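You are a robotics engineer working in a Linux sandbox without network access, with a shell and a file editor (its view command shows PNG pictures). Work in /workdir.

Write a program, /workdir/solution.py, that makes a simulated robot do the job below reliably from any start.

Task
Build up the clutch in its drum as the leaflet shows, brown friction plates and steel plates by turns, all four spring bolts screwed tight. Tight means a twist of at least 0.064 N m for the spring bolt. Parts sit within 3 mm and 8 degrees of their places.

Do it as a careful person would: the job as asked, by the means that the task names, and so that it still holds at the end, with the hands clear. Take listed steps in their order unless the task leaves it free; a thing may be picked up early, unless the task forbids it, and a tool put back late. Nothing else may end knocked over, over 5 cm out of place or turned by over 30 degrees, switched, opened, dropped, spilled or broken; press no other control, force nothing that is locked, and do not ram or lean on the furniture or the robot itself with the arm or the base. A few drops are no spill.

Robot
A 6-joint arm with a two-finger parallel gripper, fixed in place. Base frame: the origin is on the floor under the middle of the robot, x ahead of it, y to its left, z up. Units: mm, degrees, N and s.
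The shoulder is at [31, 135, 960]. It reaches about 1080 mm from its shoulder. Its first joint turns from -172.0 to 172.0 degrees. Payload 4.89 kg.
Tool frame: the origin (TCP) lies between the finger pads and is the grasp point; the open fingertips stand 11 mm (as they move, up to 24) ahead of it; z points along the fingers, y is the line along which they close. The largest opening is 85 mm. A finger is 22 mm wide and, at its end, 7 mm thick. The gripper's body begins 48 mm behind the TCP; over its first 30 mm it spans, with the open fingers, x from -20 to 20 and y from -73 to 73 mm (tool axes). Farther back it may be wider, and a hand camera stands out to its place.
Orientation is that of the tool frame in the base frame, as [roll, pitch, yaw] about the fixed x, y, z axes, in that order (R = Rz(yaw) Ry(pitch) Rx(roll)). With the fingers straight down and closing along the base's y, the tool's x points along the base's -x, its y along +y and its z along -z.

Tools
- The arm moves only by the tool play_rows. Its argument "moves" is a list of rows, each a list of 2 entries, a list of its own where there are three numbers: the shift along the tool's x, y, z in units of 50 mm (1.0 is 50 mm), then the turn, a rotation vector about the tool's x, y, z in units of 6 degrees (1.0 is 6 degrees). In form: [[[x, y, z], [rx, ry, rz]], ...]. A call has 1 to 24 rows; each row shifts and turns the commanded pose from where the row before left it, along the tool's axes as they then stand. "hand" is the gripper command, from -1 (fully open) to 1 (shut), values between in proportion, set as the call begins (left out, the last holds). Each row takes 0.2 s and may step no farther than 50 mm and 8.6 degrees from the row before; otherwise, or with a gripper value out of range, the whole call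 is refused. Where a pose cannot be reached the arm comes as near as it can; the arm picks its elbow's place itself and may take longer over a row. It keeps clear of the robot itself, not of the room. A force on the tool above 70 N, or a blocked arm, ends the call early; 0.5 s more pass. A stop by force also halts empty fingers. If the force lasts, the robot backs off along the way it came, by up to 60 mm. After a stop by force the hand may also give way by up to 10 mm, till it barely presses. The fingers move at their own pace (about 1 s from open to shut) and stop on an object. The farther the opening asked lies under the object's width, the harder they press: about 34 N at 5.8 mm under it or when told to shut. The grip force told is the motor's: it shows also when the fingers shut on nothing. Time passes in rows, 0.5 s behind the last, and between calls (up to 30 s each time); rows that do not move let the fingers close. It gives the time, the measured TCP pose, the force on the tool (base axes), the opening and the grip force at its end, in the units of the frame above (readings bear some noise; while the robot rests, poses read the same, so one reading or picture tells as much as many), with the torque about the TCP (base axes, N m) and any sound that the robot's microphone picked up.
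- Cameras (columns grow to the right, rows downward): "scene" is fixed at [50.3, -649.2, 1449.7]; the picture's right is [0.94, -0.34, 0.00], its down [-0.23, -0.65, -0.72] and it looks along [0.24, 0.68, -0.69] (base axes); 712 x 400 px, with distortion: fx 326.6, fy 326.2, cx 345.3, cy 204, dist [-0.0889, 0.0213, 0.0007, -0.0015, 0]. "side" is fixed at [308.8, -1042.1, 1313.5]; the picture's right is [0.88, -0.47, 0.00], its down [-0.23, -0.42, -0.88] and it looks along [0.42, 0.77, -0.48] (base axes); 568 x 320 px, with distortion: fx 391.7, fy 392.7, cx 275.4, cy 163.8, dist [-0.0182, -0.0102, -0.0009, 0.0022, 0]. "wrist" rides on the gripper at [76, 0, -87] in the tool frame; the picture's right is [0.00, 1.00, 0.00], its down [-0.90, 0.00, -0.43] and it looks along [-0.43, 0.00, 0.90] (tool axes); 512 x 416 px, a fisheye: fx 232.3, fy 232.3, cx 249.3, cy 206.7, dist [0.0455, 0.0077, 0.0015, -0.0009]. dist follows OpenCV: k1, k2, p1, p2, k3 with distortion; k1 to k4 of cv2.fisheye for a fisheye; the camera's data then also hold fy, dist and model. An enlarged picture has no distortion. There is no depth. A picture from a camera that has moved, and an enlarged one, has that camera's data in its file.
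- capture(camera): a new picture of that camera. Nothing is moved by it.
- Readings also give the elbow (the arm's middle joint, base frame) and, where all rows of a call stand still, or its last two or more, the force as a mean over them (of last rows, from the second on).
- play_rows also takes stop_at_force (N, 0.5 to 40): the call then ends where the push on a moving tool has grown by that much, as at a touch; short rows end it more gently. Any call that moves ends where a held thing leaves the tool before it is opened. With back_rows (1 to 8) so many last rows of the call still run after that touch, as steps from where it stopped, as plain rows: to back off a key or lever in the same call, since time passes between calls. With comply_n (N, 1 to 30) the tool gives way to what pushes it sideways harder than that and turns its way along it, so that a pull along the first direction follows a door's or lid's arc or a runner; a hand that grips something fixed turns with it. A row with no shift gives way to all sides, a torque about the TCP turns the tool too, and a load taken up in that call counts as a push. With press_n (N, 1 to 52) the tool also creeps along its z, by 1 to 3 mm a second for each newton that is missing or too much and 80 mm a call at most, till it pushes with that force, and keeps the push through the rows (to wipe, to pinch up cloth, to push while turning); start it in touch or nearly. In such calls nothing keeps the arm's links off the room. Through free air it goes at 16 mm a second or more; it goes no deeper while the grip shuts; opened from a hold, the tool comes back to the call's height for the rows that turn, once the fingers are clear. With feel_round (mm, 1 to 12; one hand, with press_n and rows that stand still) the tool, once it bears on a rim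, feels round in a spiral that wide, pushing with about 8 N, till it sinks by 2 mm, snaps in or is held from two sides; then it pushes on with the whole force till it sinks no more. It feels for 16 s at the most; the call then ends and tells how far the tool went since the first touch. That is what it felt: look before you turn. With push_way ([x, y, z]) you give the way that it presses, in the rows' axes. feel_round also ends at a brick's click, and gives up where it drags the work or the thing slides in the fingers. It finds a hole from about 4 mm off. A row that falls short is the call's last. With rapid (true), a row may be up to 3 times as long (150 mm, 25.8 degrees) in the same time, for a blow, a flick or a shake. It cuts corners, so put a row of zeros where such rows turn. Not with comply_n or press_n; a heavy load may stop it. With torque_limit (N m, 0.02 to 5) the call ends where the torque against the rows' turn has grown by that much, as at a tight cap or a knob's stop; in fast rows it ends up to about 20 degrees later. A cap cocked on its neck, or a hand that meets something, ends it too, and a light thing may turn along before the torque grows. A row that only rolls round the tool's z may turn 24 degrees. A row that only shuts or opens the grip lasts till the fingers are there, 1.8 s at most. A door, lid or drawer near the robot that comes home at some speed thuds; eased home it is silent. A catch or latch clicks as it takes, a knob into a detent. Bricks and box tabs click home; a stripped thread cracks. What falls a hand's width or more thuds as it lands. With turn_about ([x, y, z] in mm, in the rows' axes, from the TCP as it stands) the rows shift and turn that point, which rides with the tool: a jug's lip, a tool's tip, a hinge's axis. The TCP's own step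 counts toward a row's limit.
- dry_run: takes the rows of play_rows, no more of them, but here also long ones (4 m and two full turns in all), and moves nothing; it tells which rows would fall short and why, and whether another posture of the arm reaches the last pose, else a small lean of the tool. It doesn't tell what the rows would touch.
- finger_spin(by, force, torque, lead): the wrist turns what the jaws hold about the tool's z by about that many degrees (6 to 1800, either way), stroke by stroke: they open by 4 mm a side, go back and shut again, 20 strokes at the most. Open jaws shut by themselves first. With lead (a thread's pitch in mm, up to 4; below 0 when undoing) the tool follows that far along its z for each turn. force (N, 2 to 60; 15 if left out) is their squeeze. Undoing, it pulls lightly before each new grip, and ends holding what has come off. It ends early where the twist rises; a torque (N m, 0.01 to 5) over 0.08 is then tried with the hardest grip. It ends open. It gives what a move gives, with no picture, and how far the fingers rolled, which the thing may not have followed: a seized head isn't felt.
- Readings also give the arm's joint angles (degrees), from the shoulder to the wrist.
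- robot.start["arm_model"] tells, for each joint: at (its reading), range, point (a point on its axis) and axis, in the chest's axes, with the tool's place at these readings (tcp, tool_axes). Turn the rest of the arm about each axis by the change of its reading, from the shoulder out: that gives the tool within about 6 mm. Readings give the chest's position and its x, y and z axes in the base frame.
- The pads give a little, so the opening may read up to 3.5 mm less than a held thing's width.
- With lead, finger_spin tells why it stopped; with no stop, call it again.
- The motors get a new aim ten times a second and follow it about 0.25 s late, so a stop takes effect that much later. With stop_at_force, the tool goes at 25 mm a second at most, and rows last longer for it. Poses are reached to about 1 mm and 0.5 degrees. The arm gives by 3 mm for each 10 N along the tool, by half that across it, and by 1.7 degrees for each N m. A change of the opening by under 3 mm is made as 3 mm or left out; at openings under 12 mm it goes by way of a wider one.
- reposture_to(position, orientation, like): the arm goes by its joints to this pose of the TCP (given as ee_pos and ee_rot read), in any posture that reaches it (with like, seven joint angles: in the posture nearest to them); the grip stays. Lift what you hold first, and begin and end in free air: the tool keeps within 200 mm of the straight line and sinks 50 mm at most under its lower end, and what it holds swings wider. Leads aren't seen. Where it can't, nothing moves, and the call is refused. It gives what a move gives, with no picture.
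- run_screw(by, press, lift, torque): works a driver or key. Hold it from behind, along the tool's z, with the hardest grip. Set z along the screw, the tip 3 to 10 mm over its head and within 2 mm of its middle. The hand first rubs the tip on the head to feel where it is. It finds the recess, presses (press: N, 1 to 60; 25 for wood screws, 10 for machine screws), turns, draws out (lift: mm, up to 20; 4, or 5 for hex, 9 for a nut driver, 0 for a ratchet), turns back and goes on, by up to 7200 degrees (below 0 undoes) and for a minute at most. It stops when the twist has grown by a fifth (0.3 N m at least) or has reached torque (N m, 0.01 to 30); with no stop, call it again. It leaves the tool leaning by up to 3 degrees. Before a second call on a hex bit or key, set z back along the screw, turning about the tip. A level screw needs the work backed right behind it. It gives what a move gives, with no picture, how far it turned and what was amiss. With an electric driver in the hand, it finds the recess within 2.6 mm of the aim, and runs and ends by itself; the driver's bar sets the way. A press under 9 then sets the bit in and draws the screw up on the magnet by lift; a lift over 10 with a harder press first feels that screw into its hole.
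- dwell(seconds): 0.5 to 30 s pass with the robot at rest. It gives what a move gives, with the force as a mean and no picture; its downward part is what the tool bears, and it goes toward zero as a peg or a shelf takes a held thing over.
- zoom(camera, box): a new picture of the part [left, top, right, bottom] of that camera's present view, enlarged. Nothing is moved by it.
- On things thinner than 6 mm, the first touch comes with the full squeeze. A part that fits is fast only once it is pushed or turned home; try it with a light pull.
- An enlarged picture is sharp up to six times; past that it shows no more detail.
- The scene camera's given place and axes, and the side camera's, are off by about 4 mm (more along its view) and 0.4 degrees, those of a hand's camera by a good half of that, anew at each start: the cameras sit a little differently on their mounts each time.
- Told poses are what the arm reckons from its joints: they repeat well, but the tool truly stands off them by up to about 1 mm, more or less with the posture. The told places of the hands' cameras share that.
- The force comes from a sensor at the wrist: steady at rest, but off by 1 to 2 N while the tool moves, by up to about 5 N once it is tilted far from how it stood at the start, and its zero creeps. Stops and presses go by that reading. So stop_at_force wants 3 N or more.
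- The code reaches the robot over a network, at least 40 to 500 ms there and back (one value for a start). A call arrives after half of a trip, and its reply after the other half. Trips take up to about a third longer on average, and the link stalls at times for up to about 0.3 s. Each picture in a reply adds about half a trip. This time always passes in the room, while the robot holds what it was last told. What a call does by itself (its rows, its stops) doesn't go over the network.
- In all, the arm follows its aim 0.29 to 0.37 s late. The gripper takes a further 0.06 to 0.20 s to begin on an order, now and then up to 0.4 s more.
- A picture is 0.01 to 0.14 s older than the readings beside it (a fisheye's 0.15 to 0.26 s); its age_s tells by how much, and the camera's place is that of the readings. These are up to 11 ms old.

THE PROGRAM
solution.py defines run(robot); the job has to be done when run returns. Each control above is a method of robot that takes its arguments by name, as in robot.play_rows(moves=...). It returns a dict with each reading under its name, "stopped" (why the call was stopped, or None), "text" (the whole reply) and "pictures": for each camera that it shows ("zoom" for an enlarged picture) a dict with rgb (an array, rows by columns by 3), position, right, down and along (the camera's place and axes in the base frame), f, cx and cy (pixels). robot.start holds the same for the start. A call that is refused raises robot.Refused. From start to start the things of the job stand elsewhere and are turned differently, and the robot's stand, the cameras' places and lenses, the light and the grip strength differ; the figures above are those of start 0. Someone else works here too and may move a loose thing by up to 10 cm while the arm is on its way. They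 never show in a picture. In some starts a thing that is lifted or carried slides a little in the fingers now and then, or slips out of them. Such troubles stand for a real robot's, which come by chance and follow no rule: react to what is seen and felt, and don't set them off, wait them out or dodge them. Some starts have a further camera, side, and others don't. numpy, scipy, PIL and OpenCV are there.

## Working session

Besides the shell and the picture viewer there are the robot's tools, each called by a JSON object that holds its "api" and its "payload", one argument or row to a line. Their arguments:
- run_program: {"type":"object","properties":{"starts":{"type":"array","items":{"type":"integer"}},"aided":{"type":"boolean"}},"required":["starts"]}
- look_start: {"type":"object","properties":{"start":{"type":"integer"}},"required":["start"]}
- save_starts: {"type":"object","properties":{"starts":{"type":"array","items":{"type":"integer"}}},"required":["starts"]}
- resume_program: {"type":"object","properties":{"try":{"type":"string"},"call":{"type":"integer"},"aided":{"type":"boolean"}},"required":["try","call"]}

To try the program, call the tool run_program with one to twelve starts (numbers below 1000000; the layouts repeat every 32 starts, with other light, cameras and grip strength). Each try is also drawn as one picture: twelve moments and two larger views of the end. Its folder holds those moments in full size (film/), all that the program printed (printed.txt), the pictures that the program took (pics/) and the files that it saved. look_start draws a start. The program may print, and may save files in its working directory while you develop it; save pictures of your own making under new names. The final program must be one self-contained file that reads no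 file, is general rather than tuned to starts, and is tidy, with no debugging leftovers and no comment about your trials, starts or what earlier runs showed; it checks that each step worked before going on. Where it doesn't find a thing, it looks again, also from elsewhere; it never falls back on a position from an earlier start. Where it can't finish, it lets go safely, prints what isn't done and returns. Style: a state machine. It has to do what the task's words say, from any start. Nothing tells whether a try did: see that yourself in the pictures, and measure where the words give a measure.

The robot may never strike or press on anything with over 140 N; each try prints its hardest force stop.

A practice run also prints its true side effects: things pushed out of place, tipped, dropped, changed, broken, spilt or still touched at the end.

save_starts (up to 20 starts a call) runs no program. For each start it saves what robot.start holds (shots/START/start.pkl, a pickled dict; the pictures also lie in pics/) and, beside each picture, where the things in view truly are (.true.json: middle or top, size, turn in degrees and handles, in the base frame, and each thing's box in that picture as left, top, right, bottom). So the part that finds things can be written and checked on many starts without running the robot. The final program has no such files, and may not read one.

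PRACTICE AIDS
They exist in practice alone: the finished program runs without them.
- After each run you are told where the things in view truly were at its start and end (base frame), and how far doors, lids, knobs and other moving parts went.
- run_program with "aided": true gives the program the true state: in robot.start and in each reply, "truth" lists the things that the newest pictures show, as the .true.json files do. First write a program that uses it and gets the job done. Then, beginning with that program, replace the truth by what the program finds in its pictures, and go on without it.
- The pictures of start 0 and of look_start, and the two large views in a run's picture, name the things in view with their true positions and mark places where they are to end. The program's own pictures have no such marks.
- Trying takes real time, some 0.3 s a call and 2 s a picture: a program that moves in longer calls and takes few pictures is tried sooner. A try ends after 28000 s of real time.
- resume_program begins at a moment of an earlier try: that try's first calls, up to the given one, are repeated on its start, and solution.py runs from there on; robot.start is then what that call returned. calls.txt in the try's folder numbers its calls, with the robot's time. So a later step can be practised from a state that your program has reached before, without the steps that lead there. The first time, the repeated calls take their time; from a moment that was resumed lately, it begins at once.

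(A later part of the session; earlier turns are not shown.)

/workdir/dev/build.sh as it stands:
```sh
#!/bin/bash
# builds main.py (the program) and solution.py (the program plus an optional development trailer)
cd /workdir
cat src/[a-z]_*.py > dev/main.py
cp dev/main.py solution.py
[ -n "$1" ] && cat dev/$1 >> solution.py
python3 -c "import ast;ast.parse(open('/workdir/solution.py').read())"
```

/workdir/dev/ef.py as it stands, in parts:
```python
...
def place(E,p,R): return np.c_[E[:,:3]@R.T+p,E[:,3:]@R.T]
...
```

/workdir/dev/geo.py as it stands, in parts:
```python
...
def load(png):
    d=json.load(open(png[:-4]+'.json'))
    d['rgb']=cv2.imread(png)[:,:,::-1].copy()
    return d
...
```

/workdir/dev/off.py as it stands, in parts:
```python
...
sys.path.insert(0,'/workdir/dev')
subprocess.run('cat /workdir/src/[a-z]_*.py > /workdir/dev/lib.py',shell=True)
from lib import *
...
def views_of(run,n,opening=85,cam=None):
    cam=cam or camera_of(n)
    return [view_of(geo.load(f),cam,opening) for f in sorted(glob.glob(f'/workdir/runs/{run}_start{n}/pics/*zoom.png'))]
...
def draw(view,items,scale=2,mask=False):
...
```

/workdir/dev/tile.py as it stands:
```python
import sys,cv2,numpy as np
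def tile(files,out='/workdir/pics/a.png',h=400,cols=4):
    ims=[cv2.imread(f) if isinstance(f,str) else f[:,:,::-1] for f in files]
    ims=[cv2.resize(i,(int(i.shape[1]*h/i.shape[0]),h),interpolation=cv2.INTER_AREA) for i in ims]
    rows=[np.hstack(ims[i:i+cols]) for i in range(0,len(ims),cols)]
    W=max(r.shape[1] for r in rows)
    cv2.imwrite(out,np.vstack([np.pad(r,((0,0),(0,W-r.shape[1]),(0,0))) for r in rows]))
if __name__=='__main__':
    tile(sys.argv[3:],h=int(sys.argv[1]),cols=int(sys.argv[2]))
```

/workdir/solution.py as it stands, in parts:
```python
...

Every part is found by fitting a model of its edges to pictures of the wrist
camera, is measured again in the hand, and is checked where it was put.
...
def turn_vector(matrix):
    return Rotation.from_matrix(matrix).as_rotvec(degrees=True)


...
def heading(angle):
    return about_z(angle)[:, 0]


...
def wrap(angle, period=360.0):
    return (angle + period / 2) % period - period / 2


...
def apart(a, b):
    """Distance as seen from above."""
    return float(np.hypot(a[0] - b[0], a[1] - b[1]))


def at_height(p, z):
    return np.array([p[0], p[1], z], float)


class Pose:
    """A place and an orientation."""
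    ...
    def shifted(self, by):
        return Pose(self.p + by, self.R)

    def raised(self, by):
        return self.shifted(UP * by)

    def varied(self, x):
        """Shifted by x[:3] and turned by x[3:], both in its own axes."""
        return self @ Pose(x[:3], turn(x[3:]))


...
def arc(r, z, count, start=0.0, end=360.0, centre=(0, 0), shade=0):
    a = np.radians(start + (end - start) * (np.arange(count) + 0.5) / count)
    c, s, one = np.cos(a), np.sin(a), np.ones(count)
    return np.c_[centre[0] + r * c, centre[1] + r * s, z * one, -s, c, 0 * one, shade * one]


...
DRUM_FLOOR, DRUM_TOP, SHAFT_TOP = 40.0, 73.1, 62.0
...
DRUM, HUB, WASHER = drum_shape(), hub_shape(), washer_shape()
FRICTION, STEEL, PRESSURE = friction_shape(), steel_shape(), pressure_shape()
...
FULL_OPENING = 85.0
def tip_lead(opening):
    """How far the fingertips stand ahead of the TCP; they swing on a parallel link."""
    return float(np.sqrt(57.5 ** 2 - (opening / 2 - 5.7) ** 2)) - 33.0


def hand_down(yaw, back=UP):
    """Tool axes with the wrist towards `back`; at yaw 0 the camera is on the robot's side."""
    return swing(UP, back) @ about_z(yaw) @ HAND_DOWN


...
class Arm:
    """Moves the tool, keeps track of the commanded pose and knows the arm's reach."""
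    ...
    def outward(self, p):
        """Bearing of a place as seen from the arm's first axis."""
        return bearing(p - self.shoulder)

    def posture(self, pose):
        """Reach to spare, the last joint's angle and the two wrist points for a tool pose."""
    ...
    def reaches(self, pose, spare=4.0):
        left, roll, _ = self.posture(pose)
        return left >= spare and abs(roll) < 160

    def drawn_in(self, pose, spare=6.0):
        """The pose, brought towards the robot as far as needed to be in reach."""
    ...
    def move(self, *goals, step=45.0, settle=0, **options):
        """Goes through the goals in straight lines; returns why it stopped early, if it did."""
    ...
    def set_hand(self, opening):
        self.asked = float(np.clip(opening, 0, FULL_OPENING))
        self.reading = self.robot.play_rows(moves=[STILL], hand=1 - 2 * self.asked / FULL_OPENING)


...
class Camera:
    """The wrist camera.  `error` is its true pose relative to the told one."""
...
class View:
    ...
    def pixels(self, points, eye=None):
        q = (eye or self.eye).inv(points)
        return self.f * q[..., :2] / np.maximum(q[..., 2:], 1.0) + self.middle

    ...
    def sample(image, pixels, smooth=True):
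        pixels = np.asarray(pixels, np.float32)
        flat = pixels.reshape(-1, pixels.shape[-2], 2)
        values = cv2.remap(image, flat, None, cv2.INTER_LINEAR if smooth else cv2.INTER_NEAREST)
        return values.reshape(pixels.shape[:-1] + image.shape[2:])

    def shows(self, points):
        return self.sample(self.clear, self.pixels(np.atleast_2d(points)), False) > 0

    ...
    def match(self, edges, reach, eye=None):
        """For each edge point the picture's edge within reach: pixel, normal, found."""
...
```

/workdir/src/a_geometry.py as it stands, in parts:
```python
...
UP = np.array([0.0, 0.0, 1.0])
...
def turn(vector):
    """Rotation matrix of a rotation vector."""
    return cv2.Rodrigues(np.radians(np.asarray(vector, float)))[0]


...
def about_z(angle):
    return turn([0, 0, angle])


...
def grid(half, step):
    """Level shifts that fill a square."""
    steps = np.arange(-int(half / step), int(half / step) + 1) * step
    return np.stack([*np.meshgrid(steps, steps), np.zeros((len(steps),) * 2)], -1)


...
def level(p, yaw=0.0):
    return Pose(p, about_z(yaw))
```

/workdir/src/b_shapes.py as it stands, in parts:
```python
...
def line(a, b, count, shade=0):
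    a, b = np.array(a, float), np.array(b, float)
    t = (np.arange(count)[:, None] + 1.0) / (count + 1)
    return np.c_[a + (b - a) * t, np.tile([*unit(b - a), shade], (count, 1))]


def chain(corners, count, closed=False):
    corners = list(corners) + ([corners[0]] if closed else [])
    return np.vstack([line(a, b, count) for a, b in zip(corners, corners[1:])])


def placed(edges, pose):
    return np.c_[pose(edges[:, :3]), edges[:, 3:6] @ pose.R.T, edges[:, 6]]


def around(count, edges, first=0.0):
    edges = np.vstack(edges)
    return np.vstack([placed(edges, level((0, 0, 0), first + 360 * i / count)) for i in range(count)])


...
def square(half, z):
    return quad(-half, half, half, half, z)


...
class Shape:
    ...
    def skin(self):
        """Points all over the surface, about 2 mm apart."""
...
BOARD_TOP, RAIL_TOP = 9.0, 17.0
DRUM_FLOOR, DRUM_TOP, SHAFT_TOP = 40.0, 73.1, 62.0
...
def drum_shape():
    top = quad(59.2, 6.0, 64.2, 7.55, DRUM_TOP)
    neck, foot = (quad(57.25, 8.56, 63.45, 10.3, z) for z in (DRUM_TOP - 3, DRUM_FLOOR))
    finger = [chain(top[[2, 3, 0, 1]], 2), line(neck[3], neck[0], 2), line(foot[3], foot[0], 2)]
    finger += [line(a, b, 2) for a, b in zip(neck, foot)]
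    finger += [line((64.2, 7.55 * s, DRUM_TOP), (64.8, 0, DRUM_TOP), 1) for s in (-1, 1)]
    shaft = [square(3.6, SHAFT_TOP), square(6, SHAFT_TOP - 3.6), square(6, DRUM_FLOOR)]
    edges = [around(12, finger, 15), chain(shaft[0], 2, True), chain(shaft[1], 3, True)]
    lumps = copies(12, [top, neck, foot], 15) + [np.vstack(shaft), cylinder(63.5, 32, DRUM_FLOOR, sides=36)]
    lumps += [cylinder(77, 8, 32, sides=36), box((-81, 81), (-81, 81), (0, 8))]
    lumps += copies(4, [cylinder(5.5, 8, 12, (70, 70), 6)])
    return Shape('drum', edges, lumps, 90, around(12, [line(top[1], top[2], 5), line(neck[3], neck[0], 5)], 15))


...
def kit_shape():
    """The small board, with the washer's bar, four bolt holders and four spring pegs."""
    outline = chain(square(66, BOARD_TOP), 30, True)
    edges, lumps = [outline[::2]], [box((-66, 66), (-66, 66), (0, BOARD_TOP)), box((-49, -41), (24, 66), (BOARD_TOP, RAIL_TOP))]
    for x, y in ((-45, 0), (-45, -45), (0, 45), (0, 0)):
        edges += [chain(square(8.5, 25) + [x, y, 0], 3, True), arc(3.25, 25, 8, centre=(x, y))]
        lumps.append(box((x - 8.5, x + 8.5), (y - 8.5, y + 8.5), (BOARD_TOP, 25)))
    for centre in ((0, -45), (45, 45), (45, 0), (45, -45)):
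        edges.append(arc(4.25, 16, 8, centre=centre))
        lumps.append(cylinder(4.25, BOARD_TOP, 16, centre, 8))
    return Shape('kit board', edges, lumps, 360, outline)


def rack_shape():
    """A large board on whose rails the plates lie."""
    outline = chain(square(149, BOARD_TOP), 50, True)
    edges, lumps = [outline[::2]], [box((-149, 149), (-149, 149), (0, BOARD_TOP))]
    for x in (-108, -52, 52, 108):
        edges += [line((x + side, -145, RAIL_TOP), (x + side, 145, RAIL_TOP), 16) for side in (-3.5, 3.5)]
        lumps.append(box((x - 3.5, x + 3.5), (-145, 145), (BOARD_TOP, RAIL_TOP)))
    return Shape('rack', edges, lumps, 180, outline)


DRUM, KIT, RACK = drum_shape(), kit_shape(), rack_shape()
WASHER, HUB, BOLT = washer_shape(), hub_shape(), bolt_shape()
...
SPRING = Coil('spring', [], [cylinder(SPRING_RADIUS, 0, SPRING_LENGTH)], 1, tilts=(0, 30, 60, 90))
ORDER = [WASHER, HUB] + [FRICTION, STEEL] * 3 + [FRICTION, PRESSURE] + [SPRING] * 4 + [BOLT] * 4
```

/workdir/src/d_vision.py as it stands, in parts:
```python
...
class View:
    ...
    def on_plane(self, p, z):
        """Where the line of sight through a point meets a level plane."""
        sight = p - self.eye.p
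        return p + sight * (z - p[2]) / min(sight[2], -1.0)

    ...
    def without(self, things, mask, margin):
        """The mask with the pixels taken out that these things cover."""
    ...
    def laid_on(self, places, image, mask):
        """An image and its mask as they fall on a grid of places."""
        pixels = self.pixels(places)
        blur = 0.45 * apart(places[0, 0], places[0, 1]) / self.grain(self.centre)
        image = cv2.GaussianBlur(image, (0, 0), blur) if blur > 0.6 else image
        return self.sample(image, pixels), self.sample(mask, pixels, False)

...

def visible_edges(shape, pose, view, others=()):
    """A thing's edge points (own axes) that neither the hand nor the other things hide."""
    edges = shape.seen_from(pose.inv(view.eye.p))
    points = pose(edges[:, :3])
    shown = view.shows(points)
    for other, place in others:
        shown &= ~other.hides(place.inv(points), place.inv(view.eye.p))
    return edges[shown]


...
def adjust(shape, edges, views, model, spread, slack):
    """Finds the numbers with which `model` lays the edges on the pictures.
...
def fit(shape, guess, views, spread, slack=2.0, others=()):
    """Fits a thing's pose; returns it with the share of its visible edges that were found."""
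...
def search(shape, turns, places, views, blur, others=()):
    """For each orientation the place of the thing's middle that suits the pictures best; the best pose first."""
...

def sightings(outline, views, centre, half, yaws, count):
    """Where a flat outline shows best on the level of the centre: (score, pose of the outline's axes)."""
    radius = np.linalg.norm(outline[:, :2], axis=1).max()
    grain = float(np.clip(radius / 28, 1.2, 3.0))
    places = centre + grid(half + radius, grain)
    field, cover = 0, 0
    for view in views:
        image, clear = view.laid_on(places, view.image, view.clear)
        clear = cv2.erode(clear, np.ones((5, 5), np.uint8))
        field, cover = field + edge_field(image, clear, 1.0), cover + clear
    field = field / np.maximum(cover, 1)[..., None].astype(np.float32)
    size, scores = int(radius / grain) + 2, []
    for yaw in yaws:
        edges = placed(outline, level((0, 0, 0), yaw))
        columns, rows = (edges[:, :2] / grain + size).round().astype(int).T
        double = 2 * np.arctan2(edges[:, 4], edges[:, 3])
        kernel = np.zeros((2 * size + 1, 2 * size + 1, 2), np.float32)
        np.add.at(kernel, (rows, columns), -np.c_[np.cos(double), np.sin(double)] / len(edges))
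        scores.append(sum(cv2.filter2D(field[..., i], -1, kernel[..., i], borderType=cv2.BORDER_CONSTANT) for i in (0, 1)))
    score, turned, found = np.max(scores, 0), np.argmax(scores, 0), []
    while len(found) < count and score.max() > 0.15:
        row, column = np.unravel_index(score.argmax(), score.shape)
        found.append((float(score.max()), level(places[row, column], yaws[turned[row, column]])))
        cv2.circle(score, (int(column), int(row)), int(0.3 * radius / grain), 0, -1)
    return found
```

```bash
cd /workdir; cat >> src/d_vision.py <<'E'


def resting_turns(shape):
    """The orientations in which a thing is looked for."""
    spins = np.arange(0, shape.period, min(15.0, 220 / shape.radius)) if shape.period > 1 else [0]
    turns = []
    for tilt in shape.tilts:
        if tilt == 0:
            turns += [about_z(spin) for spin in spins]
        else:
            turns += [about_z(way) @ turn([0, tilt, 0]) @ about_z(spin) for way in range(0, 360, 20) for spin in spins[::2]]
    return turns


def identify(shape, spot, views, turns, wide, deep, others=()):
    """The best fit of a thing whose middle is `wide` across and `deep` along the first view's sight of a spot."""
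    step = float(np.clip(wide / 3, 1.0, 2.0))
    heights = spot[2] + grid(deep, 2.5 * step)[0, :, 0]
    places = np.vstack([views[0].on_plane(spot, z) + grid(wide, step).reshape(-1, 3) for z in heights])
    spread = [4, 4, 6, 15, 15, 15] if shape.radius < 17 else [4, 4, 6, 5, 5, 5]
    fits = [fit(shape, pose, views, spread, 1.5 * step, others) for _, pose in search(shape, turns, places, views, 0.6 * step, others)[:3]]
    return max(fits, key=lambda found: found[1])
E
sed -i 's/around(12, \[line(top\[1\], top\[2\], 5), line(neck\[3\], neck\[0\], 5)\], 15))/around(12, [chain(top, 3, True)], 15))/' src/b_shapes.py
cat > /tmp/t1.py <<'E'
import sys,time; sys.path.insert(0,'/workdir/dev')
from off import *
ims=[]
for n in (1,2,3,4,5,9):
    V=views_of('010',n)[:5]
    t=time.time(); res=[]
    for i,v in enumerate(V):
        best=[]
        for z in range(690,800,15):
            c=v.on_plane(v.centre,z+DRUM_TOP)
            best+=sightings(DRUM.outline,[v],c,220,range(0,30,5),1)
        best.sort(key=lambda b:-b[0])
        if best:
            s,p=best[0]
            turns=[about_z(p.yaw+30*k) for k in range(3)]
            pose,share=identify(DRUM,p.p-UP*DRUM_TOP/2,[v],turns,6,25)
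            print(n,i,round(s,2),p.p.round(),'->',round(share,2),pose.p.round(1),round(pose.yaw,1),round(pose.tilt,1))
            if s>0.58: ims.append(draw(v,[(DRUM,pose)],1))
    print(time.time()-t)
tile(ims,h=400,cols=4)
E
python3 /tmp/t1.py
```

```text
1 0 0.32 [675. 189. 763.] -> 0.4 [679.2 186.  681.2] 85.9 1.4
1 1 0.3 [703.  42. 763.] -> 0.4 [709.6  41.4 670.6] 18.4 0.1
1 2 0.29 [ 825. -215.  808.] -> 0.72 [ 821.8 -214.4  740. ] 0.1 0.2
1 3 0.23 [ 385. -548.  763.] -> 0.31 [ 379.1 -557.7  667.5] 70.5 0.6
1 4 0.27 [ 185. -557.  853.] -> 0.31 [ 184.9 -555.3  780.3] 65.6 2.0
1.5403063297271729
2 0 0.25 [850. 193. 763.] -> 0.38 [860.4 192.8 679. ] -1.2 0.9
2 1 0.31 [823. -69. 808.] -> 0.78 [820.7 -66.5 741.4] -0.1 0.1
2 2 0.31 [823. -67. 808.] -> 0.78 [820.6 -65.9 741.1] -0.1 0.1
2 3 0.21 [ 427. -448.  808.] -> 0.38 [ 422.1 -448.8  726.4] 80.5 1.0
2 4 0.25 [ 264. -678.  838.] -> 0.43 [ 263.3 -687.2  755.2] 10.4 0.7
1.538679838180542
3 0 0.26 [735. 209. 763.] -> 0.39 [748.  205.7 668.6] 63.9 0.9
3 1 0.31 [877. -67. 808.] -> 0.71 [875.2 -65.7 737.6] -0.3 0.1
3 2 0.3 [876. -67. 808.] -> 0.72 [876.7 -66.4 737.8] -0.3 0.1
3 3 0.24 [ 454. -614.  838.] -> 0.35 [ 456.5 -622.1  749.9] 74.5 0.1
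3 4 0.27 [ 124. -663.  763.] -> 0.39 [ 118.5 -666.8  679.3] 55.6 1.1
1.4589660167694092
4 0 0.2 [601. 188. 823.] -> 0.3 [609.6 185.  724.2] 55.4 2.4
4 1 0.22 [778. -98. 763.] -> 0.38 [ 789.3 -109.   665.3] 78.9 1.4
4 2 0.31 [ 715. -388.  793.] -> 0.81 [ 709.4 -378.6  733.2] 45.0 0.5
4 3 0.34 [ 704. -377.  808.] -> 0.75 [ 709.8 -377.2  732.4] 45.0 0.6
4 4 0.2 [ 184. -573.  778.] -> 0.15 [ 181.3 -570.3  709.9] 74.5 1.6
1.51851224899292
5 0 0.24 [764. 238. 763.] -> 0.34 [762.1 235.7 690.5] 83.0 2.9
5 1 0.3 [751.  92. 763.] -> 0.33 [755.5  91.9 680.8] 35.1 0.5
5 2 0.25 [ 549. -302.  808.] -> 0.41 [ 549.6 -307.2  727. ] 15.4 0.9
5 3 0.25 [ 394. -536.  823.] -> 0.41 [ 393.2 -536.8  747.9] -0.7 1.7
5 4 0.25 [ 425. -566.  763.] -> 0.36 [ 417.7 -563.6  703.2] 34.9 0.4
1.5766382217407227
9 0 0.3 [662. 402. 763.] -> 0.42 [665.8 408.5 679.6] 55.6 1.1
9 1 0.34 [780. 142. 763.] -> 0.26 [782.9 145.9 690. ] 60.9 2.6
9 2 0.19 [ 676. -183.  838.] -> 0.15 [ 676.3 -183.7  775.1] 10.3 1.0
9 3 0.23 [ 420. -449.  868.] -> 0.3 [ 425.5 -453.1  793.2] 69.8 1.0
9 4 0.25 [ 126. -578.  778.] -> 0.35 [ 125.8 -574.5  713.2] 55.6 0.7
1.5287046432495117Traceback (most recent call last):
  File "/tmp/t1.py", line 20, in <module>
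    tile(ims,h=400,cols=4)
    ~~~~^^^^^^^^^^^^^^^^^^
  File "/workdir/dev/tile.py", line 6, in tile
    W=max(r.shape[1] for r in rows)
ValueError: max() iterable argument is empty
```

```bash
cd /workdir; cat > /tmp/t1.py <<'E'
import sys,time; sys.path.insert(0,'/workdir/dev')
from off import *
ims=[]
OUT=chain(square(81,7.5),30,True)
for n in (1,2,3,4,5,9):
    V=views_of('010',n)[:5]
    t=time.time(); res=[]
    for i,v in enumerate(V):
        best=[]
        for z in range(700,800,20):
            c=v.on_plane(v.centre,z+7.5)
            best+=sightings(OUT,[v],c,220,range(0,90,3),1)
        best.sort(key=lambda b:-b[0])
        if best:
            s,p=best[0]
            turns=[about_z(p.yaw)]
            pose,share=identify(DRUM,p.p+UP*(DRUM_TOP/2-7.5),[v],turns,10,25)
            print(n,i,round(s,2),p.p.round(),'->',round(share,2),pose.p.round(1),round(pose.yaw,1),round(pose.tilt,1))
            if share>0.58: ims.append(draw(v,[(DRUM,pose)],1))
    print(time.time()-t)
tile(ims,h=400,cols=4)
E
python3 /tmp/t1.py
```

```text
1 0 0.53 [690. 185. 748.] -> 0.16 [673.6 196.3 757.2] 11.4 0.7
1 1 0.53 [690. 163. 788.] -> 0.18 [696.9 149.5 791. ] 13.3 1.8
1 2 0.62 [ 662. -287.  708.] -> 0.21 [ 646.5 -274.   721.5] 0.1 2.9
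1 3 0.58 [ 672. -497.  788.] -> 0.22 [ 670.3 -510.2  777. ] 19.0 1.3
1 4 0.45 [ 471. -728.  728.] -> 0.26 [ 477.5 -729.8  721. ] 0.3 0.7
3.1940321922302246
2 0 0.5 [699. 334. 748.] -> 0.22 [680.5 324.5 767.9] 2.8 2.0
2 1 0.53 [699. 195. 768.] -> 0.19 [707.1 195.1 764.9] 2.8 0.5
2 2 0.71 [ 664. -165.  708.] -> 0.19 [ 666.1 -173.6  698. ] 5.0 1.5
2 3 0.54 [ 758. -465.  728.] -> 0.15 [ 755.8 -465.9  724.6] 5.4 1.7
2 4 0.4 [  99. -775.  708.] -> 0.22 [ 106.9 -763.3  726. ] 24.1 0.7
3.198058843612671
3 0 0.53 [793. 211. 748.] -> 0.22 [769.8 218.4 765.7] 87.1 1.1
3 1 0.62 [ 727. -146.  708.] -> 0.22 [ 706.9 -129.9  726.8] 0.7 1.1
3 2 0.66 [ 679. -158.  788.] -> 0.21 [ 676.9 -169.5  795.9] -0.4 0.6
3 3 0.52 [ 686. -597.  728.] -> 0.17 [ 669.9 -586.9  730.7] 86.4 0.7
3 4 0.43 [ 124. -768.  708.] -> 0.27 [ 141.3 -761.6  724. ] 30.0 1.1
3.1053452491760254
4 0 0.4 [785. 247. 748.] -> 0.05 [794.9 234.6 715. ] 45.8 1.3
4 1 0.58 [784. -90. 788.] -> 0.22 [777.4 -84.9 803.6] 41.6 0.7
4 2 0.71 [ 553. -321.  708.] -> 0.17 [ 545.  -319.5  672.7] 44.1 2.8
4 3 0.66 [ 773. -626.  768.] -> 0.24 [ 740.5 -615.6  784.2] 51.0 0.5
4 4 0.61 [ 336. -553.  788.] -> 0.19 [ 322.  -555.9  794.2] 39.0 0.8
3.11230731010437
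5 0 0.5 [754. 224. 788.] -> 0.2 [752.7 238.5 795. ] 87.4 2.2
5 1 0.61 [728. -65. 748.] -> 0.19 [742.7 -75.6 714. ] 87.8 1.7
5 2 0.69 [ 781. -232.  708.] -> 0.18 [ 768.5 -230.1  714.2] -0.9 0.1
5 3 0.56 [ 753. -530.  788.] -> 0.24 [ 719.1 -511.4  803.9] 71.3 1.4
5 4 0.44 [  94. -830.  708.] -> 0.22 [ 106.7 -810.2  725.3] 23.5 0.6
3.1112327575683594
9 0 0.53 [722. 416. 728.] -> 0.22 [738.  425.8 702.9] 1.3 3.2
9 1 0.63 [616.  77. 708.] -> 0.18 [607.   72.1 687.4] -0.3 1.7
9 2 0.58 [ 747. -251.  788.] -> 0.18 [ 726.1 -239.7  805. ] 83.0 0.9
9 3 0.57 [ 581. -407.  728.] -> 0.15 [ 580.5 -398.   741.2] 2.6 0.4
9 4 0.54 [ 108. -854.  708.] -> 0.18 [ 113.4 -836.8  721.5] 25.7 3.0
3.0865349769592285Traceback (most recent call last):
  File "/tmp/t1.py", line 21, in <module>
    tile(ims,h=400,cols=4)
    ~~~~^^^^^^^^^^^^^^^^^^
  File "/workdir/dev/tile.py", line 6, in tile
    W=max(r.shape[1] for r in rows)
ValueError: max() iterable argument is empty
```

```bash
cd /workdir; python3 - <<'E'
p='/workdir/src/d_vision.py'; s=open(p).read()
a=s.index("def sightings"); b=s.index("def resting_turns")
s=s[:a]+'''def sightings(outline, views, centre, half, yaws, count):
    """Where a flat outline shows best on the level of the centre: (score, pose of the outline's axes).

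    An outline with a shade is looked for as a border between a cold and a warm colour.
    """
    radius = np.linalg.norm(outline[:, :2], axis=1).max()
    grain = float(np.clip(radius / 28, 1.2, 3.0))
    places = centre + grid(half + radius, grain)
    by_colour = outline[:, 6].any()
    field, cover = 0, 0
    for view in views:
        image, clear = view.laid_on(places, view.image, view.clear)
        clear = cv2.erode(clear, np.ones((5, 5), np.uint8))
        field, cover = field + (warmth_field if by_colour else edge_field)(image, clear, 1.0), cover + clear
    field = field / np.maximum(cover, 1)[..., None].astype(np.float32)
    size, scores = int(radius / grain) + 2, []
    for yaw in yaws:
        edges = placed(outline, level((0, 0, 0), yaw))
        columns, rows = (edges[:, :2] / grain + size).round().astype(int).T
        x, y, shade = edges[:, 3], edges[:, 4], edges[:, 6]
        weights = np.c_[y * shade, -x * shade] if by_colour else np.c_[y * y - x * x, -2 * x * y]
        kernel = np.zeros((2 * size + 1, 2 * size + 1, 2), np.float32)
        np.add.at(kernel, (rows, columns), weights / len(edges))
        scores.append(sum(cv2.filter2D(field[..., i], -1, kernel[..., i], borderType=cv2.BORDER_CONSTANT) for i in (0, 1)))
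    score, turned, found = np.max(scores, 0), np.argmax(scores, 0), []
    while len(found) < count and score.max() > 0.15:
        row, column = np.unravel_index(score.argmax(), score.shape)
        found.append((float(score.max()), level(places[row, column], yaws[turned[row, column]])))
        cv2.circle(score, (int(column), int(row)), int(0.3 * radius / grain), 0, -1)
    return found


'''+s[b:]
s=s.replace('''def visible_edges(''','''def warmth_field(image, mask, blur):
    """The direction in which the colour gets warmer, times a strength that levels off at 1."""
    warmth = cv2.GaussianBlur((image[..., 0] - image[..., 2]) / (image[..., 0] + image[..., 2] + 20), (0, 0), blur)
    slope = np.dstack([cv2.Sobel(warmth, -1, *order, scale=1 / 8) for order in ((1, 0), (0, 1))])
    return slope * (mask / np.sqrt((slope ** 2).sum(2) + 0.02 ** 2))[..., None].astype(np.float32)


def visible_edges(''')
open(p,'w').write(s)
p='/workdir/src/b_shapes.py'; s=open(p).read()
s=s.replace('''def chain(corners, count, closed=False):
    corners = list(corners) + ([corners[0]] if closed else [])
    return np.vstack([line(a, b, count) for a, b in zip(corners, corners[1:])])''','''def chain(corners, count, closed=False, shade=0):
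    corners = list(corners) + ([corners[0]] if closed else [])
    return np.vstack([line(a, b, count, shade) for a, b in zip(corners, corners[1:])])''')
s=s.replace("around(12, [chain(top, 3, True)], 15))","chain(square(81, 7.5), 30, True, 1))")
s=s.replace('''    outline = chain(square(66, BOARD_TOP), 30, True)
    edges, lumps = [outline[::2]], [''','''    outline = chain(square(66, BOARD_TOP), 30, True, -1)
    edges = [chain(square(66, BOARD_TOP), 15, True)]
    lumps = [''')
s=s.replace('''    outline = chain(square(149, BOARD_TOP), 50, True)
    edges, lumps = [outline[::2]], [''','''    outline = chain(square(149, BOARD_TOP), 50, True, -1)
    edges, lumps = [chain(square(149, BOARD_TOP), 25, True)], [''')
open(p,'w').write(s)
E
sed -i 's/sightings(OUT,/sightings(DRUM.outline,/' /tmp/t1.py; python3 /tmp/t1.py
```

```text
1 0 0.25 [625. 220. 788.] -> 0.15 [631.5 215.2 769.1] 0.2 1.4
1 1 0.43 [ 822. -211.  748.] -> 0.7 [ 821.2 -215.1  741.5] -0.0 0.2
1 2 0.66 [ 808. -213.  768.] -> 0.72 [ 821.9 -214.4  739.9] 0.1 0.2
1 3 0.4 [ 614. -431.  768.] -> 0.16 [ 587.6 -427.2  786.4] -0.1 1.2
1 4 0.25 [ 162. -847.  748.] -> 0.25 [ 179.2 -815.7  765. ] 22.1 1.6
3.029719829559326
2 0 0.29 [538. 272. 728.] -> 0.18 [535.  271.8 747.3] 2.3 2.9
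2 1 0.66 [807. -60. 768.] -> 0.78 [820.7 -66.5 741.5] -0.1 0.1
2 2 0.67 [805. -72. 768.] -> 0.78 [820.8 -65.9 740.9] -0.1 0.1
2 3 0.31 [ 612. -613.  768.] -> 0.09 [ 608.5 -603.2  775.1] -2.7 1.8
2 4 0.28 [ 182. -801.  768.] -> 0.26 [ 179.  -791.6  769.4] 24.3 0.8
3.018188238143921
3 0 0.31 [511. 439. 748.] -> 0.05 [520.9 434.  764.3] -1.3 0.5
3 1 0.61 [870. -67. 748.] -> 0.71 [875.1 -65.7 737.7] -0.3 0.1
3 2 0.62 [873. -67. 748.] -> 0.72 [876.7 -66.4 737.8] -0.3 0.1
3 3 0.29 [ 646. -616.  788.] -> 0.15 [ 643.3 -616.4  773.6] -1.3 1.3
3 4 0.3 [ 135. -671.  768.] -> 0.32 [ 134.8 -675.4  735.1] 29.5 0.4
2.9932780265808105
4 0 0.3 [769. 252. 768.] -> 0.05 [768.  262.7 760.6] 44.7 1.3
4 1 0.32 [754. -43. 748.] -> 0.16 [757.4 -36.6 737.9] 43.0 2.0
4 2 0.62 [ 695. -364.  768.] -> 0.81 [ 709.2 -378.3  733.6] 45.0 0.6
4 3 0.64 [ 703. -379.  748.] -> 0.75 [ 709.8 -377.2  732.4] 45.0 0.6
4 4 0.48 [ 203. -608.  728.] -> 0.12 [ 208.3 -615.   701.6] 45.6 3.2
2.973846673965454
5 0 0.33 [731. 203. 708.] -> 0.16 [733.7 197.8 674.4] -1.5 0.6
5 1 0.58 [ 914. -161.  748.] -> 0.75 [ 923.4 -165.2  735.7] 0.1 0.1
5 2 0.64 [ 897. -167.  768.] -> 0.72 [ 921.4 -165.5  736.9] 0.1 0.1
5 3 0.37 [ 823. -553.  728.] -> 0.21 [ 798.5 -541.5  744.4] 73.6 0.7
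5 4 0.32 [ 152. -703.  768.] -> 0.28 [ 160.3 -698.9  763.7] 29.7 1.4
2.914494276046753
9 0 0.47 [760. 139. 768.] -> 0.8 [769.7 134.3 742.8] -0.0 0.0
9 1 0.7 [761. 132. 768.] -> 0.72 [769.4 135.8 742.7] 0.0 0.1
9 2 0.32 [ 588. -221.  788.] -> 0.12 [ 582.2 -214.4  769.5] 81.1 3.4
9 3 0.5 [ 570. -375.  768.] -> 0.16 [ 550.9 -379.5  781.5] 1.4 3.9
9 4 0.29 [ 132. -758.  708.] -> 0.28 [ 126.  -764.4  673.1] 24.6 1.5
2.890016794204712
```

```bash
cd /workdir; cat > src/e_bench.py <<'E'

# ---------------------------------------------------------------- the bench

FOUND = {DRUM: 0.55, KIT: 0.45, RACK: 0.45, HUB: 0.5, PRESSURE: 0.55, FRICTION: 0.45, STEEL: 0.55,
         WASHER: 0.6, SPRING: 0.55, BOLT: 0.5}


class Thing:
    def __init__(self, shape, pose):
        self.shape, self.pose = shape, pose

    def __iter__(self):
        return iter((self.shape, self.pose))

    @property
    def middle(self):
        return self.pose(self.shape.middle)


def blobs(mask, places, least, most):
    """Middles of the patches of a mask whose area lies in a range, the largest first."""
    count, _, stats, middles = cv2.connectedComponentsWithStats(mask.astype(np.uint8))
    areas = stats[:, cv2.CC_STAT_AREA] * apart(places[0, 0], places[0, 1]) ** 2
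    return [places[int(middles[i, 1]), int(middles[i, 0])] for i in np.argsort(-areas) if i and least < areas[i] < most]


class Bench:
    """What is known of the things on the bench, and how they are found in pictures."""

    def __init__(self, drum):
        self.drum = drum
        self.fixed, self.loose, self.fitted = [drum], [], []

    @property
    def top(self):
        return self.drum.pose.p[2]

    def near(self, p, distance, but=None):
        return [thing for thing in self.fixed + self.loose + self.fitted
                if thing is not but and apart(thing.middle, p) < distance + thing.shape.radius]

    def known(self, shape):
        return [thing for thing in self.fixed + self.loose + self.fitted if thing.shape is shape]

    def missing(self, shape):
        return {KIT: 1, RACK: 2}.get(shape, ORDER.count(shape)) - len(self.known(shape))

    def in_front(self, p, but=None):
        """The things that may hide something at a place."""
        return [thing for thing in self.near(p, 75, but) if thing.shape is not RACK]

    def spots(self, shape, views, centre, half):
        """Rough middles of what may be a thing of this shape, each with the views to judge it by and its turns."""
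        if shape.outline is None:
            return [(spot, [view] + [v for v in views if v is not view], resting_turns(shape))
                    for view in views for spot in self.patches(shape, view, centre, half)]
        board = shape in (KIT, RACK)
        yaws = np.arange(0, 90, 300 / shape.radius) if board else [0]
        levels = [0] if board else [RAIL_TOP, 3] + [DRUM_TOP] * (apart(centre, self.drum.middle) < half + 60)
        found = [sighting for z in levels
                 for sighting in sightings(shape.outline, views, at_height(centre, self.top + z + shape.outline[0, 2]), half, yaws, 10)]
        found.sort(key=lambda sighting: -sighting[0])
        return [(pose.p + UP * (shape.middle[2] - shape.outline[0, 2]), views,
                 [about_z(pose.yaw + yaw) for yaw in range(0, shape.period, 90)] if board else resting_turns(shape))
                for score, pose in found if score > 0.25]

    def patches(self, shape, view, centre, half):
        """Blue patches for springs, patches of bright metal for bolts, that no known part accounts for."""
        places = at_height(centre, self.top + 20) + grid(half, 1.0)
        accounted = [SPRING] if shape is SPRING else [DRUM] + ORDER
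        mask = view.without([thing for thing in self.near(centre, 1.5 * half) if thing.shape in accounted], view.clear, 2)
        if shape is SPRING:
            blue, mask = view.laid_on(places, view.blue, mask)
            return blobs((blue > 100) & (mask > 0), places, 90, 2000)
        image, mask = view.laid_on(places, view.image, mask)
        white = (image / view.camera.grey).min(2)
        surround = cv2.morphologyEx(cv2.medianBlur(white, 5), cv2.MORPH_CLOSE, np.ones((9, 9), np.uint8))
        surround = cv2.morphologyEx(surround, cv2.MORPH_OPEN, np.ones((31, 31), np.uint8))
        metal = (white > 1.25 * surround + 8) & (white > 0.8 * (image / view.camera.grey).max(2)) & (mask > 0)
        return blobs(cv2.morphologyEx(metal.astype(np.uint8), cv2.MORPH_CLOSE, np.ones((7, 7), np.uint8)), places, 30, 700)[:8]

    def taken(self, shape, p):
        """Whether a known thing is where the middle of a thing of this shape would be."""
        small = shape.radius < 30
        return any(np.linalg.norm(thing.middle - p) < 14 if small else apart(thing.middle, p) < 10
                   for thing in self.loose + self.fixed + self.fitted if (thing.shape.radius < 30) == small)

    def discover(self, shape, views, centre, half):
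        """Adds the things of this shape that the views show and that aren't known yet."""
        tried = []
        for spot, seen, turns in self.spots(shape, views, centre, half):
            if self.missing(shape) <= 0 or len(tried) >= 14:
                break
            if self.taken(shape, spot) or any(apart(spot, p) < 6 for p in tried):
                continue
            tried.append(spot)
            rim = spot + arc(0.7 * shape.radius, 0, 12)[:, :3]
            seen = [view for view in seen if view.shows(rim).mean() > 0.4]
            if shape.outline is not None:
                seen.sort(key=lambda view: view.grain(spot) / view.shows(rim).mean() ** 2)
            if not seen:
                continue
            wide, deep = (6, 18) if shape.outline is None else (5, 10)
            pose, share = identify(shape, spot, seen[:3], turns, wide, deep, self.in_front(spot))
            thing = Thing(shape, pose)
            log('identify', shape.name, spot, thing, share, len(seen))
            if share > FOUND[shape] and not self.taken(shape, thing.middle) and pose(shape.corners)[:, 2].min() > self.top - 5:
                (self.fixed if shape in (KIT, RACK) else self.loose).append(thing)
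E
cat > src/g_job.py <<'E'

# ------------------------------------------------------------------ the job

def log(*items):
    pass


class GiveUp(Exception):
    """The job can't be finished."""


class Job:
    """The state machine: each state is a method that returns the next one."""

    def __init__(self, robot):
        self.arm = Arm(robot)
        self.camera = Camera(self.arm)
        self.bench = None

    # -- looking

    def pointing_at(self, p, distance, yaw=0.0):
        """The pose nearest to upright from which the tool points at a place; yaw counts from straight outward."""
        out = self.arm.outward(p)
        for lean in range(0, 62, 2):
            back = turn(-lean * heading(out + 90)) @ UP
            pose = Pose(p + distance * back, hand_down(out + yaw, back))
            if self.arm.reaches(pose, 8):
                break
        return self.arm.drawn_in(pose)

    def view_from(self, pose, centre, radius):
        self.arm.move(pose, settle=2)
        return self.camera.look(centre, radius)

    # -- states

    def find_drum(self):
        self.arm.set_hand(FULL_OPENING)
        for distance, way in itertools.product((780, 600), (-12, -42, 18, -72, 48, 78)):
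            centre = self.arm.shoulder + distance * heading(way) - UP * 210
            view = self.view_from(self.pointing_at(centre, 320), centre, 270)
            found = [sighting for rise in range(-80, 81, 20)
                     for sighting in sightings(DRUM.outline, [view], view.on_plane(centre, centre[2] + rise), 230, range(0, 90, 3), 1)]
            for _, base in sorted(found, key=lambda sighting: -sighting[0])[:2]:
                pose, share = identify(DRUM, base.p + DRUM.middle - UP * DRUM.outline[0, 2], [view], [base.R], 12, 40)
                log('drum', way, pose, share)
                if share > FOUND[DRUM]:
                    out = self.arm.outward(pose.p)
                    self.bench = Bench(Thing(DRUM, level(pose.p, out + wrap(pose.yaw - out, 90))))
                    return self.calibrate
        raise GiveUp('the drum was not found')

    def calibrate(self):
        """Measures the drum and the camera's seat on the hand, from four sides and by a touch."""
        arm, drum = self.arm, self.bench.drum
        centre = drum.pose(UP * DRUM_TOP)
        views = [self.view_from(self.pointing_at(centre, 90, yaw), drum.middle + UP * 15, 85) for yaw in (-110, -35, 40, 115)]
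        seats = [fit(DRUM, drum.pose, [view], [6, 6, 8, 1, 1, 2], 4.0)[0] for view in views]
        for slack in (5.0, 1.5):
            start, error = drum.pose, self.camera.error

            def model(x):
                return start.varied([*x[:3], 0, 0, x[3]]), error.varied(x[4:])
            edges = [visible_edges(DRUM, start, view) for view in views]
            x, share = adjust(DRUM, edges, views, model, [8, 8, 8, 2, 3, 3, 3, 0.4, 0.4, 0.4], slack)
            drum.pose, self.camera.error = model(x)
        log('calibrated', drum, self.camera.error, share, [s for s in seats])
        if share < FOUND[DRUM]:
            return self.find_drum
        floor = drum.pose(arc(30, DRUM_FLOOR, 200)[:, :3])
        sides = drum.pose(DRUM.skin[DRUM.skin[:, 2] > DRUM_FLOOR + 3][::10])
        colours = np.vstack([view.sample(view.image, view.pixels(points))[view.shows(points)] for view in views for points in (floor, sides)])
        colours = colours[(colours.max(1) < 240) & (colours.min(1) > 50)]
        self.camera.grey = np.median(colours / colours.mean(1, keepdims=True), 0)

        arm.set_hand(45)
        touch = Pose(drum.pose(UP * (DRUM_FLOOR + tip_lead(arm.opening))), hand_down(drum.pose.yaw))
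        arm.move(self.pointing_at(touch.p, 70), touch.raised(14))
        if not arm.move(touch.raised(-14), step=2, stop_at_force=4):
            raise GiveUp("the drum's floor was not felt")
        rise = arm.pose.p[2] - touch.p[2]
        drum.pose = drum.pose.raised(rise)
        self.camera.error = self.camera.error.shifted(self.camera.mount.R.T @ UP * -rise)
        log('touch', rise, drum, self.camera.error, self.camera.grey)
        arm.move(self.pointing_at(centre, 90))
        arm.set_hand(FULL_OPENING)
        return self.survey

    def survey(self):
        bench = self.bench
        frame = bench.drum.pose.raised(RAIL_TOP)
        stations = [frame([-70, y, 0]) for y in (440, 230, 0, -230, -440)]
        views = [self.view_from(self.pointing_at(p, 300), p, 215) for p in stations]
        for shape in (HUB, PRESSURE, FRICTION, STEEL, RACK, KIT):
            bench.discover(shape, views, frame([-70, 0, 0]), 520)
        for x, y in ((-20, -130), (-160, -110), (-160, 60), (-20, 130)):
            self.scan(frame([x, y, 0]))
        return None

    def scan(self, p):
        """Looks closely round a place from two sides for all that is missing."""
        yaws = sorted((-70, 70), key=lambda yaw: abs(self.arm.posture(self.arm.aim)[1] + yaw))
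        views = [self.view_from(self.pointing_at(p, 160, yaw), p, 125) for yaw in yaws]
        for shape in (HUB, PRESSURE, FRICTION, STEEL, KIT, WASHER, SPRING, BOLT):
            if self.bench.missing(shape) > 0:
                self.bench.discover(shape, views, p, 120)


def run(robot):
    job = Job(robot)
    state = job.find_drum
    while state:
        state = state()
E
cat > dev/t_dev.py <<'E'


# ======== development trailer ========
import os, pickle, time, sys

def _fmt(x):
    if isinstance(x, Thing): return f'<{x.shape.name} {_fmt(x.middle)} y{x.pose.yaw:.1f} t{x.pose.tilt:.1f}>'
    if isinstance(x, Pose): return f'P{_fmt(x.p)}{_fmt(turn_vector(x.R))}'
    if isinstance(x, np.ndarray): return '[' + ' '.join(f'{v:.2f}' if abs(v) < 10 else f'{v:.1f}' for v in x.ravel()) + ']'
    if isinstance(x, (float, np.floating)): return f'{x:.2f}'
    if isinstance(x, (list, tuple)): return '(' + ', '.join(_fmt(v) for v in x) + ')'
    return str(x)

_LOG = {'f': None, 'r': None}

def log(*items):
    r = _LOG['r']
    print(f'#{r.n} t{r.t:.0f}' if r else '', *[_fmt(i) for i in items], file=_LOG['f'], flush=True)

class Recorder:
    def __init__(s, robot):
        s.robot, s.start, s.Refused, s.n, s.t = robot, robot.start, robot.Refused, 0, 0
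        s.f = open('record.pkl', 'wb'); pickle.dump(s.pack(robot.start), s.f)
    @staticmethod
    def pack(r):
        r = dict(r)
        if r.get('pictures'):
            r['pictures'] = {k: {**v, 'rgb': cv2.imencode('.png', v['rgb'])[1]} for k, v in r['pictures'].items()}
        return r
    def __getattr__(s, name):
        def call(**kw):
            s.n += 1
            try: r = getattr(s.robot, name)(**kw)
            except s.Refused as e:
                pickle.dump((name, kw, str(e)), s.f); s.f.flush(); raise
            s.t = r.get('time_s', s.t)
            pickle.dump((name, kw, s.pack(r)), s.f); s.f.flush()
            return r
        return call

_run = run

def run(robot):
    import traceback
    _LOG['f'] = open('log.txt', 'w'); _LOG['r'] = Recorder(robot)
    try: _run(_LOG['r'])
    except Exception:
        log(traceback.format_exc()); print(traceback.format_exc()[-600:])
    log('cpu', time.process_time())
E
cat > dev/replay.py <<'E'
"""replays a recorded try offline against the present sources; stops at the record's end or at a differing call"""
import sys,pickle,subprocess,glob,numpy as np,cv2,types,json
sys.path.insert(0,'/workdir/dev')
src=''.join(open(f).read() for f in sorted(glob.glob('/workdir/src/[a-z]_*.py')))+open('/workdir/dev/t_dev.py').read()
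import os
path=f'/tmp/replay_lib_{os.getpid()}.py'; open(path,'w').write(src)
L=types.ModuleType('L'); L.__file__=path; sys.modules['L']=L; exec(compile(src,path,'exec'),L.__dict__)
from tile import tile
class End(BaseException): pass
def unpack(r):
    if isinstance(r,dict) and r.get('pictures'):
        r=dict(r); r['pictures']={k:{**v,'rgb':cv2.imdecode(v['rgb'],1)} for k,v in r['pictures'].items()}
    return r
def records(run):
    f=open(f'/workdir/runs/{run}/record.pkl','rb'); out=[]
    while True:
        try: out.append(pickle.load(f))
        except (EOFError,pickle.UnpicklingError): return out
class Replay:
    class Refused(Exception): pass
    def __init__(s,run,until=1e9):
        s.rec=records(run); s.start=unpack(s.rec[0]); s.n=0; s.t=0; s.until=until
    def __getattr__(s,name):
        def call(**kw):
            if s.n+1>=len(s.rec) or s.n>=s.until: raise End('end of record')
            n,k,r=s.rec[s.n+1]
            if n!=name: raise End(f'call {s.n+1}: {name} instead of {n}')
            s.n+=1
            if isinstance(r,str): raise s.Refused(r)
            s.t=r.get('time_s',s.t)
            return unpack(r)
        return call
VIEWS=[]
_look=L.Camera.look
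def look(self,*a):
    v=_look(self,*a); v.n=self.arm.robot.n; VIEWS.append(v); del VIEWS[:-40]; return v
L.Camera.look=look
JOBS=[]
_init=L.Job.__init__
def init(self,r): JOBS.append(self); _init(self,r)
L.Job.__init__=init
def replay(run,until=1e9,quiet=False):
    r=Replay(run,until); L._LOG['r']=r; L._LOG['f']=open('/dev/null','w') if quiet else sys.stdout; VIEWS.clear()
    try: L._run(r)
    except End as e:
        if not quiet: print('stopped:',e)
    L._LOG['f']=sys.stdout
    return JOBS[-1]
def draw(view,things,scale=2,others=None,blue=False):
    im=view.image if not blue else np.dstack([view.blue]*3)*0.6+view.image*0.4
    im=cv2.resize(im.clip(0,255).astype(np.uint8),None,fx=scale,fy=scale,interpolation=cv2.INTER_CUBIC)
    for t in things:
        shape,pose=t
        e=L.visible_edges(shape,pose,view,[o for o in (things if others is None else others) if o is not t and tuple(o)[0] is not L.RACK])
        if not len(e): continue
        e=L.placed(e,pose)
        px,n,f=view.match(shape,e,3.0)
        p=view.pixels(e[:,:3]); ok=f&(abs(((px-p)*n).sum(1))<max(1,(0.5 if shape is L.SPRING else 0.25)/view.grain(pose.p)))
        for q,k in zip(p,ok):
            cv2.circle(im,tuple(((q+0.5)*scale*16-8).astype(int).tolist()),int(12*scale),(0,255,0) if k else (255,0,0),-1,cv2.LINE_AA,4)
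    return im
def truth_of(n):
    T={}
    for f in glob.glob(f'/workdir/shots/{n%32}/pics/*.true.json'):
        for x in json.load(open(f))['things']: T[(x['name'],tuple(x['centre']))]=x
    return list(T.values())
if __name__=='__main__':
    replay(sys.argv[1],int(sys.argv[2]) if len(sys.argv)>2 else 1e9)
E
dev/build.sh t_dev.py; wc -l solution.py
```

```text
1057 solution.py
```

{"api": "run_program", "payload": {
  "starts": [0,4]
}}

```text
start 0: the program ran to its end; ended at 91 s after 42 calls; force stops 0; side effects: none; picture: runs/011_start0/film.png
truly, at the start (base frame, mm): bronze thrust washer middle [610.0, -236.0, 758.0], turned -90.0 degrees; clutch hub middle [626.0, -127.0, 765.0], turned -94.0 degrees; brown friction plate middle [692.0, 204.0, 759.0], turned -98.0 degrees; steel plate middle [826.0, -452.0, 758.0], turned -85.0 degrees; brown friction plate middle [669.0, 56.0, 759.0], turned -88.0 degrees; steel plate middle [821.0, -602.0, 758.0], turned -71.0 degrees; brown friction plate middle [850.0, 180.0, 759.0], turned -78.0 degrees; steel plate middle [661.0, -597.0, 758.0], turned -57.0 degrees; brown friction plate middle [828.0, 32.0, 759.0], turned -68.0 degrees; pressure plate middle [792.0, -446.0, 769.0], turned 18.0 degrees; blue clutch spring middle [719.0, -252.0, 760.0], turned 173.0 degrees; blue clutch spring middle [759.0, -274.0, 759.0], turned 72.0 degrees; blue clutch spring middle [813.0, -329.0, 751.0], turned 178.0 degrees; blue clutch spring middle [655.0, -326.0, 760.0], turned -90.0 degrees; spring bolt middle [655.0, -236.0, 765.0], turned -90.0 degrees; spring bolt middle [655.0, -281.0, 765.0], turned -90.0 degrees
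truly, at the end (base frame, mm): bronze thrust washer middle [610.0, -236.0, 758.0], turned -90.0 degrees; clutch hub middle [626.0, -127.0, 765.0], turned -94.0 degrees; brown friction plate middle [692.0, 204.0, 759.0], turned -98.0 degrees; steel plate middle [826.0, -452.0, 758.0], turned -85.0 degrees; brown friction plate middle [669.0, 56.0, 759.0], turned -88.0 degrees; steel plate middle [821.0, -602.0, 758.0], turned -71.0 degrees; brown friction plate middle [850.0, 180.0, 759.0], turned -78.0 degrees; steel plate middle [661.0, -597.0, 758.0], turned -57.0 degrees; brown friction plate middle [828.0, 32.0, 759.0], turned -68.0 degrees; pressure plate middle [792.0, -446.0, 769.0], turned 18.0 degrees; blue clutch spring middle [719.0, -252.0, 760.0], turned 173.0 degrees; blue clutch spring middle [759.0, -274.0, 759.0], turned 72.0 degrees; blue clutch spring middle [813.0, -329.0, 751.0], turned 178.0 degrees; blue clutch spring middle [655.0, -326.0, 760.0], turned -90.0 degrees; spring bolt middle [655.0, -236.0, 765.0], turned -90.0 degrees; spring bolt middle [655.0, -281.0, 765.0], turned -90.0 degrees

start 4: the program ran to its end; ended at 96 s after 42 calls; force stops 0; side effects: none; picture: runs/011_start4/film.png
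truly, at the start (base frame, mm): bronze thrust washer middle [547.0, -245.0, 758.0], turned -135.0 degrees; clutch hub middle [656.0, -205.0, 765.0], turned -134.0 degrees; brown friction plate middle [895.0, -1.0, 759.0], turned -138.0 degrees; steel plate middle [541.0, -583.0, 758.0], turned -133.0 degrees; brown friction plate middle [784.0, -101.0, 759.0], turned -128.0 degrees; steel plate middle [425.0, -678.0, 758.0], turned -119.0 degrees; brown friction plate middle [1002.0, -120.0, 759.0], turned -118.0 degrees; steel plate middle [323.0, -555.0, 758.0], turned -105.0 degrees; brown friction plate middle [891.0, -220.0, 759.0], turned -108.0 degrees; pressure plate middle [405.0, -474.0, 767.0], turned 1.0 degrees; blue clutch spring middle [611.0, -308.0, 760.0], turned -135.0 degrees; blue clutch spring middle [618.0, -383.0, 759.0], turned -177.0 degrees; blue clutch spring middle [666.0, -449.0, 759.0], turned -29.0 degrees; blue clutch spring middle [515.0, -340.0, 760.0], turned -135.0 degrees; spring bolt middle [579.0, -276.0, 765.0], turned -135.0 degrees; spring bolt middle [547.0, -308.0, 765.0], turned -135.0 degrees
truly, at the end (base frame, mm): bronze thrust washer middle [547.0, -245.0, 758.0], turned -135.0 degrees; clutch hub middle [656.0, -205.0, 765.0], turned -134.0 degrees; brown friction plate middle [895.0, -1.0, 759.0], turned -138.0 degrees; steel plate middle [541.0, -583.0, 758.0], turned -133.0 degrees; brown friction plate middle [784.0, -101.0, 759.0], turned -128.0 degrees; steel plate middle [425.0, -678.0, 758.0], turned -119.0 degrees; brown friction plate middle [1002.0, -120.0, 759.0], turned -118.0 degrees; steel plate middle [323.0, -555.0, 758.0], turned -105.0 degrees; brown friction plate middle [891.0, -220.0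, 759.0], turned -108.0 degrees; pressure plate middle [405.0, -474.0, 767.0], turned 1.0 degrees; blue clutch spring middle [611.0, -308.0, 760.0], turned -135.0 degrees; blue clutch spring middle [618.0, -383.0, 759.0], turned -177.0 degrees; blue clutch spring middle [666.0, -449.0, 759.0], turned -29.0 degrees; blue clutch spring middle [515.0, -340.0, 760.0], turned -135.0 degrees; spring bolt middle [579.0, -276.0, 765.0], turned -135.0 degrees; spring bolt middle [547.0, -308.0, 765.0], turned -135.0 degrees
```

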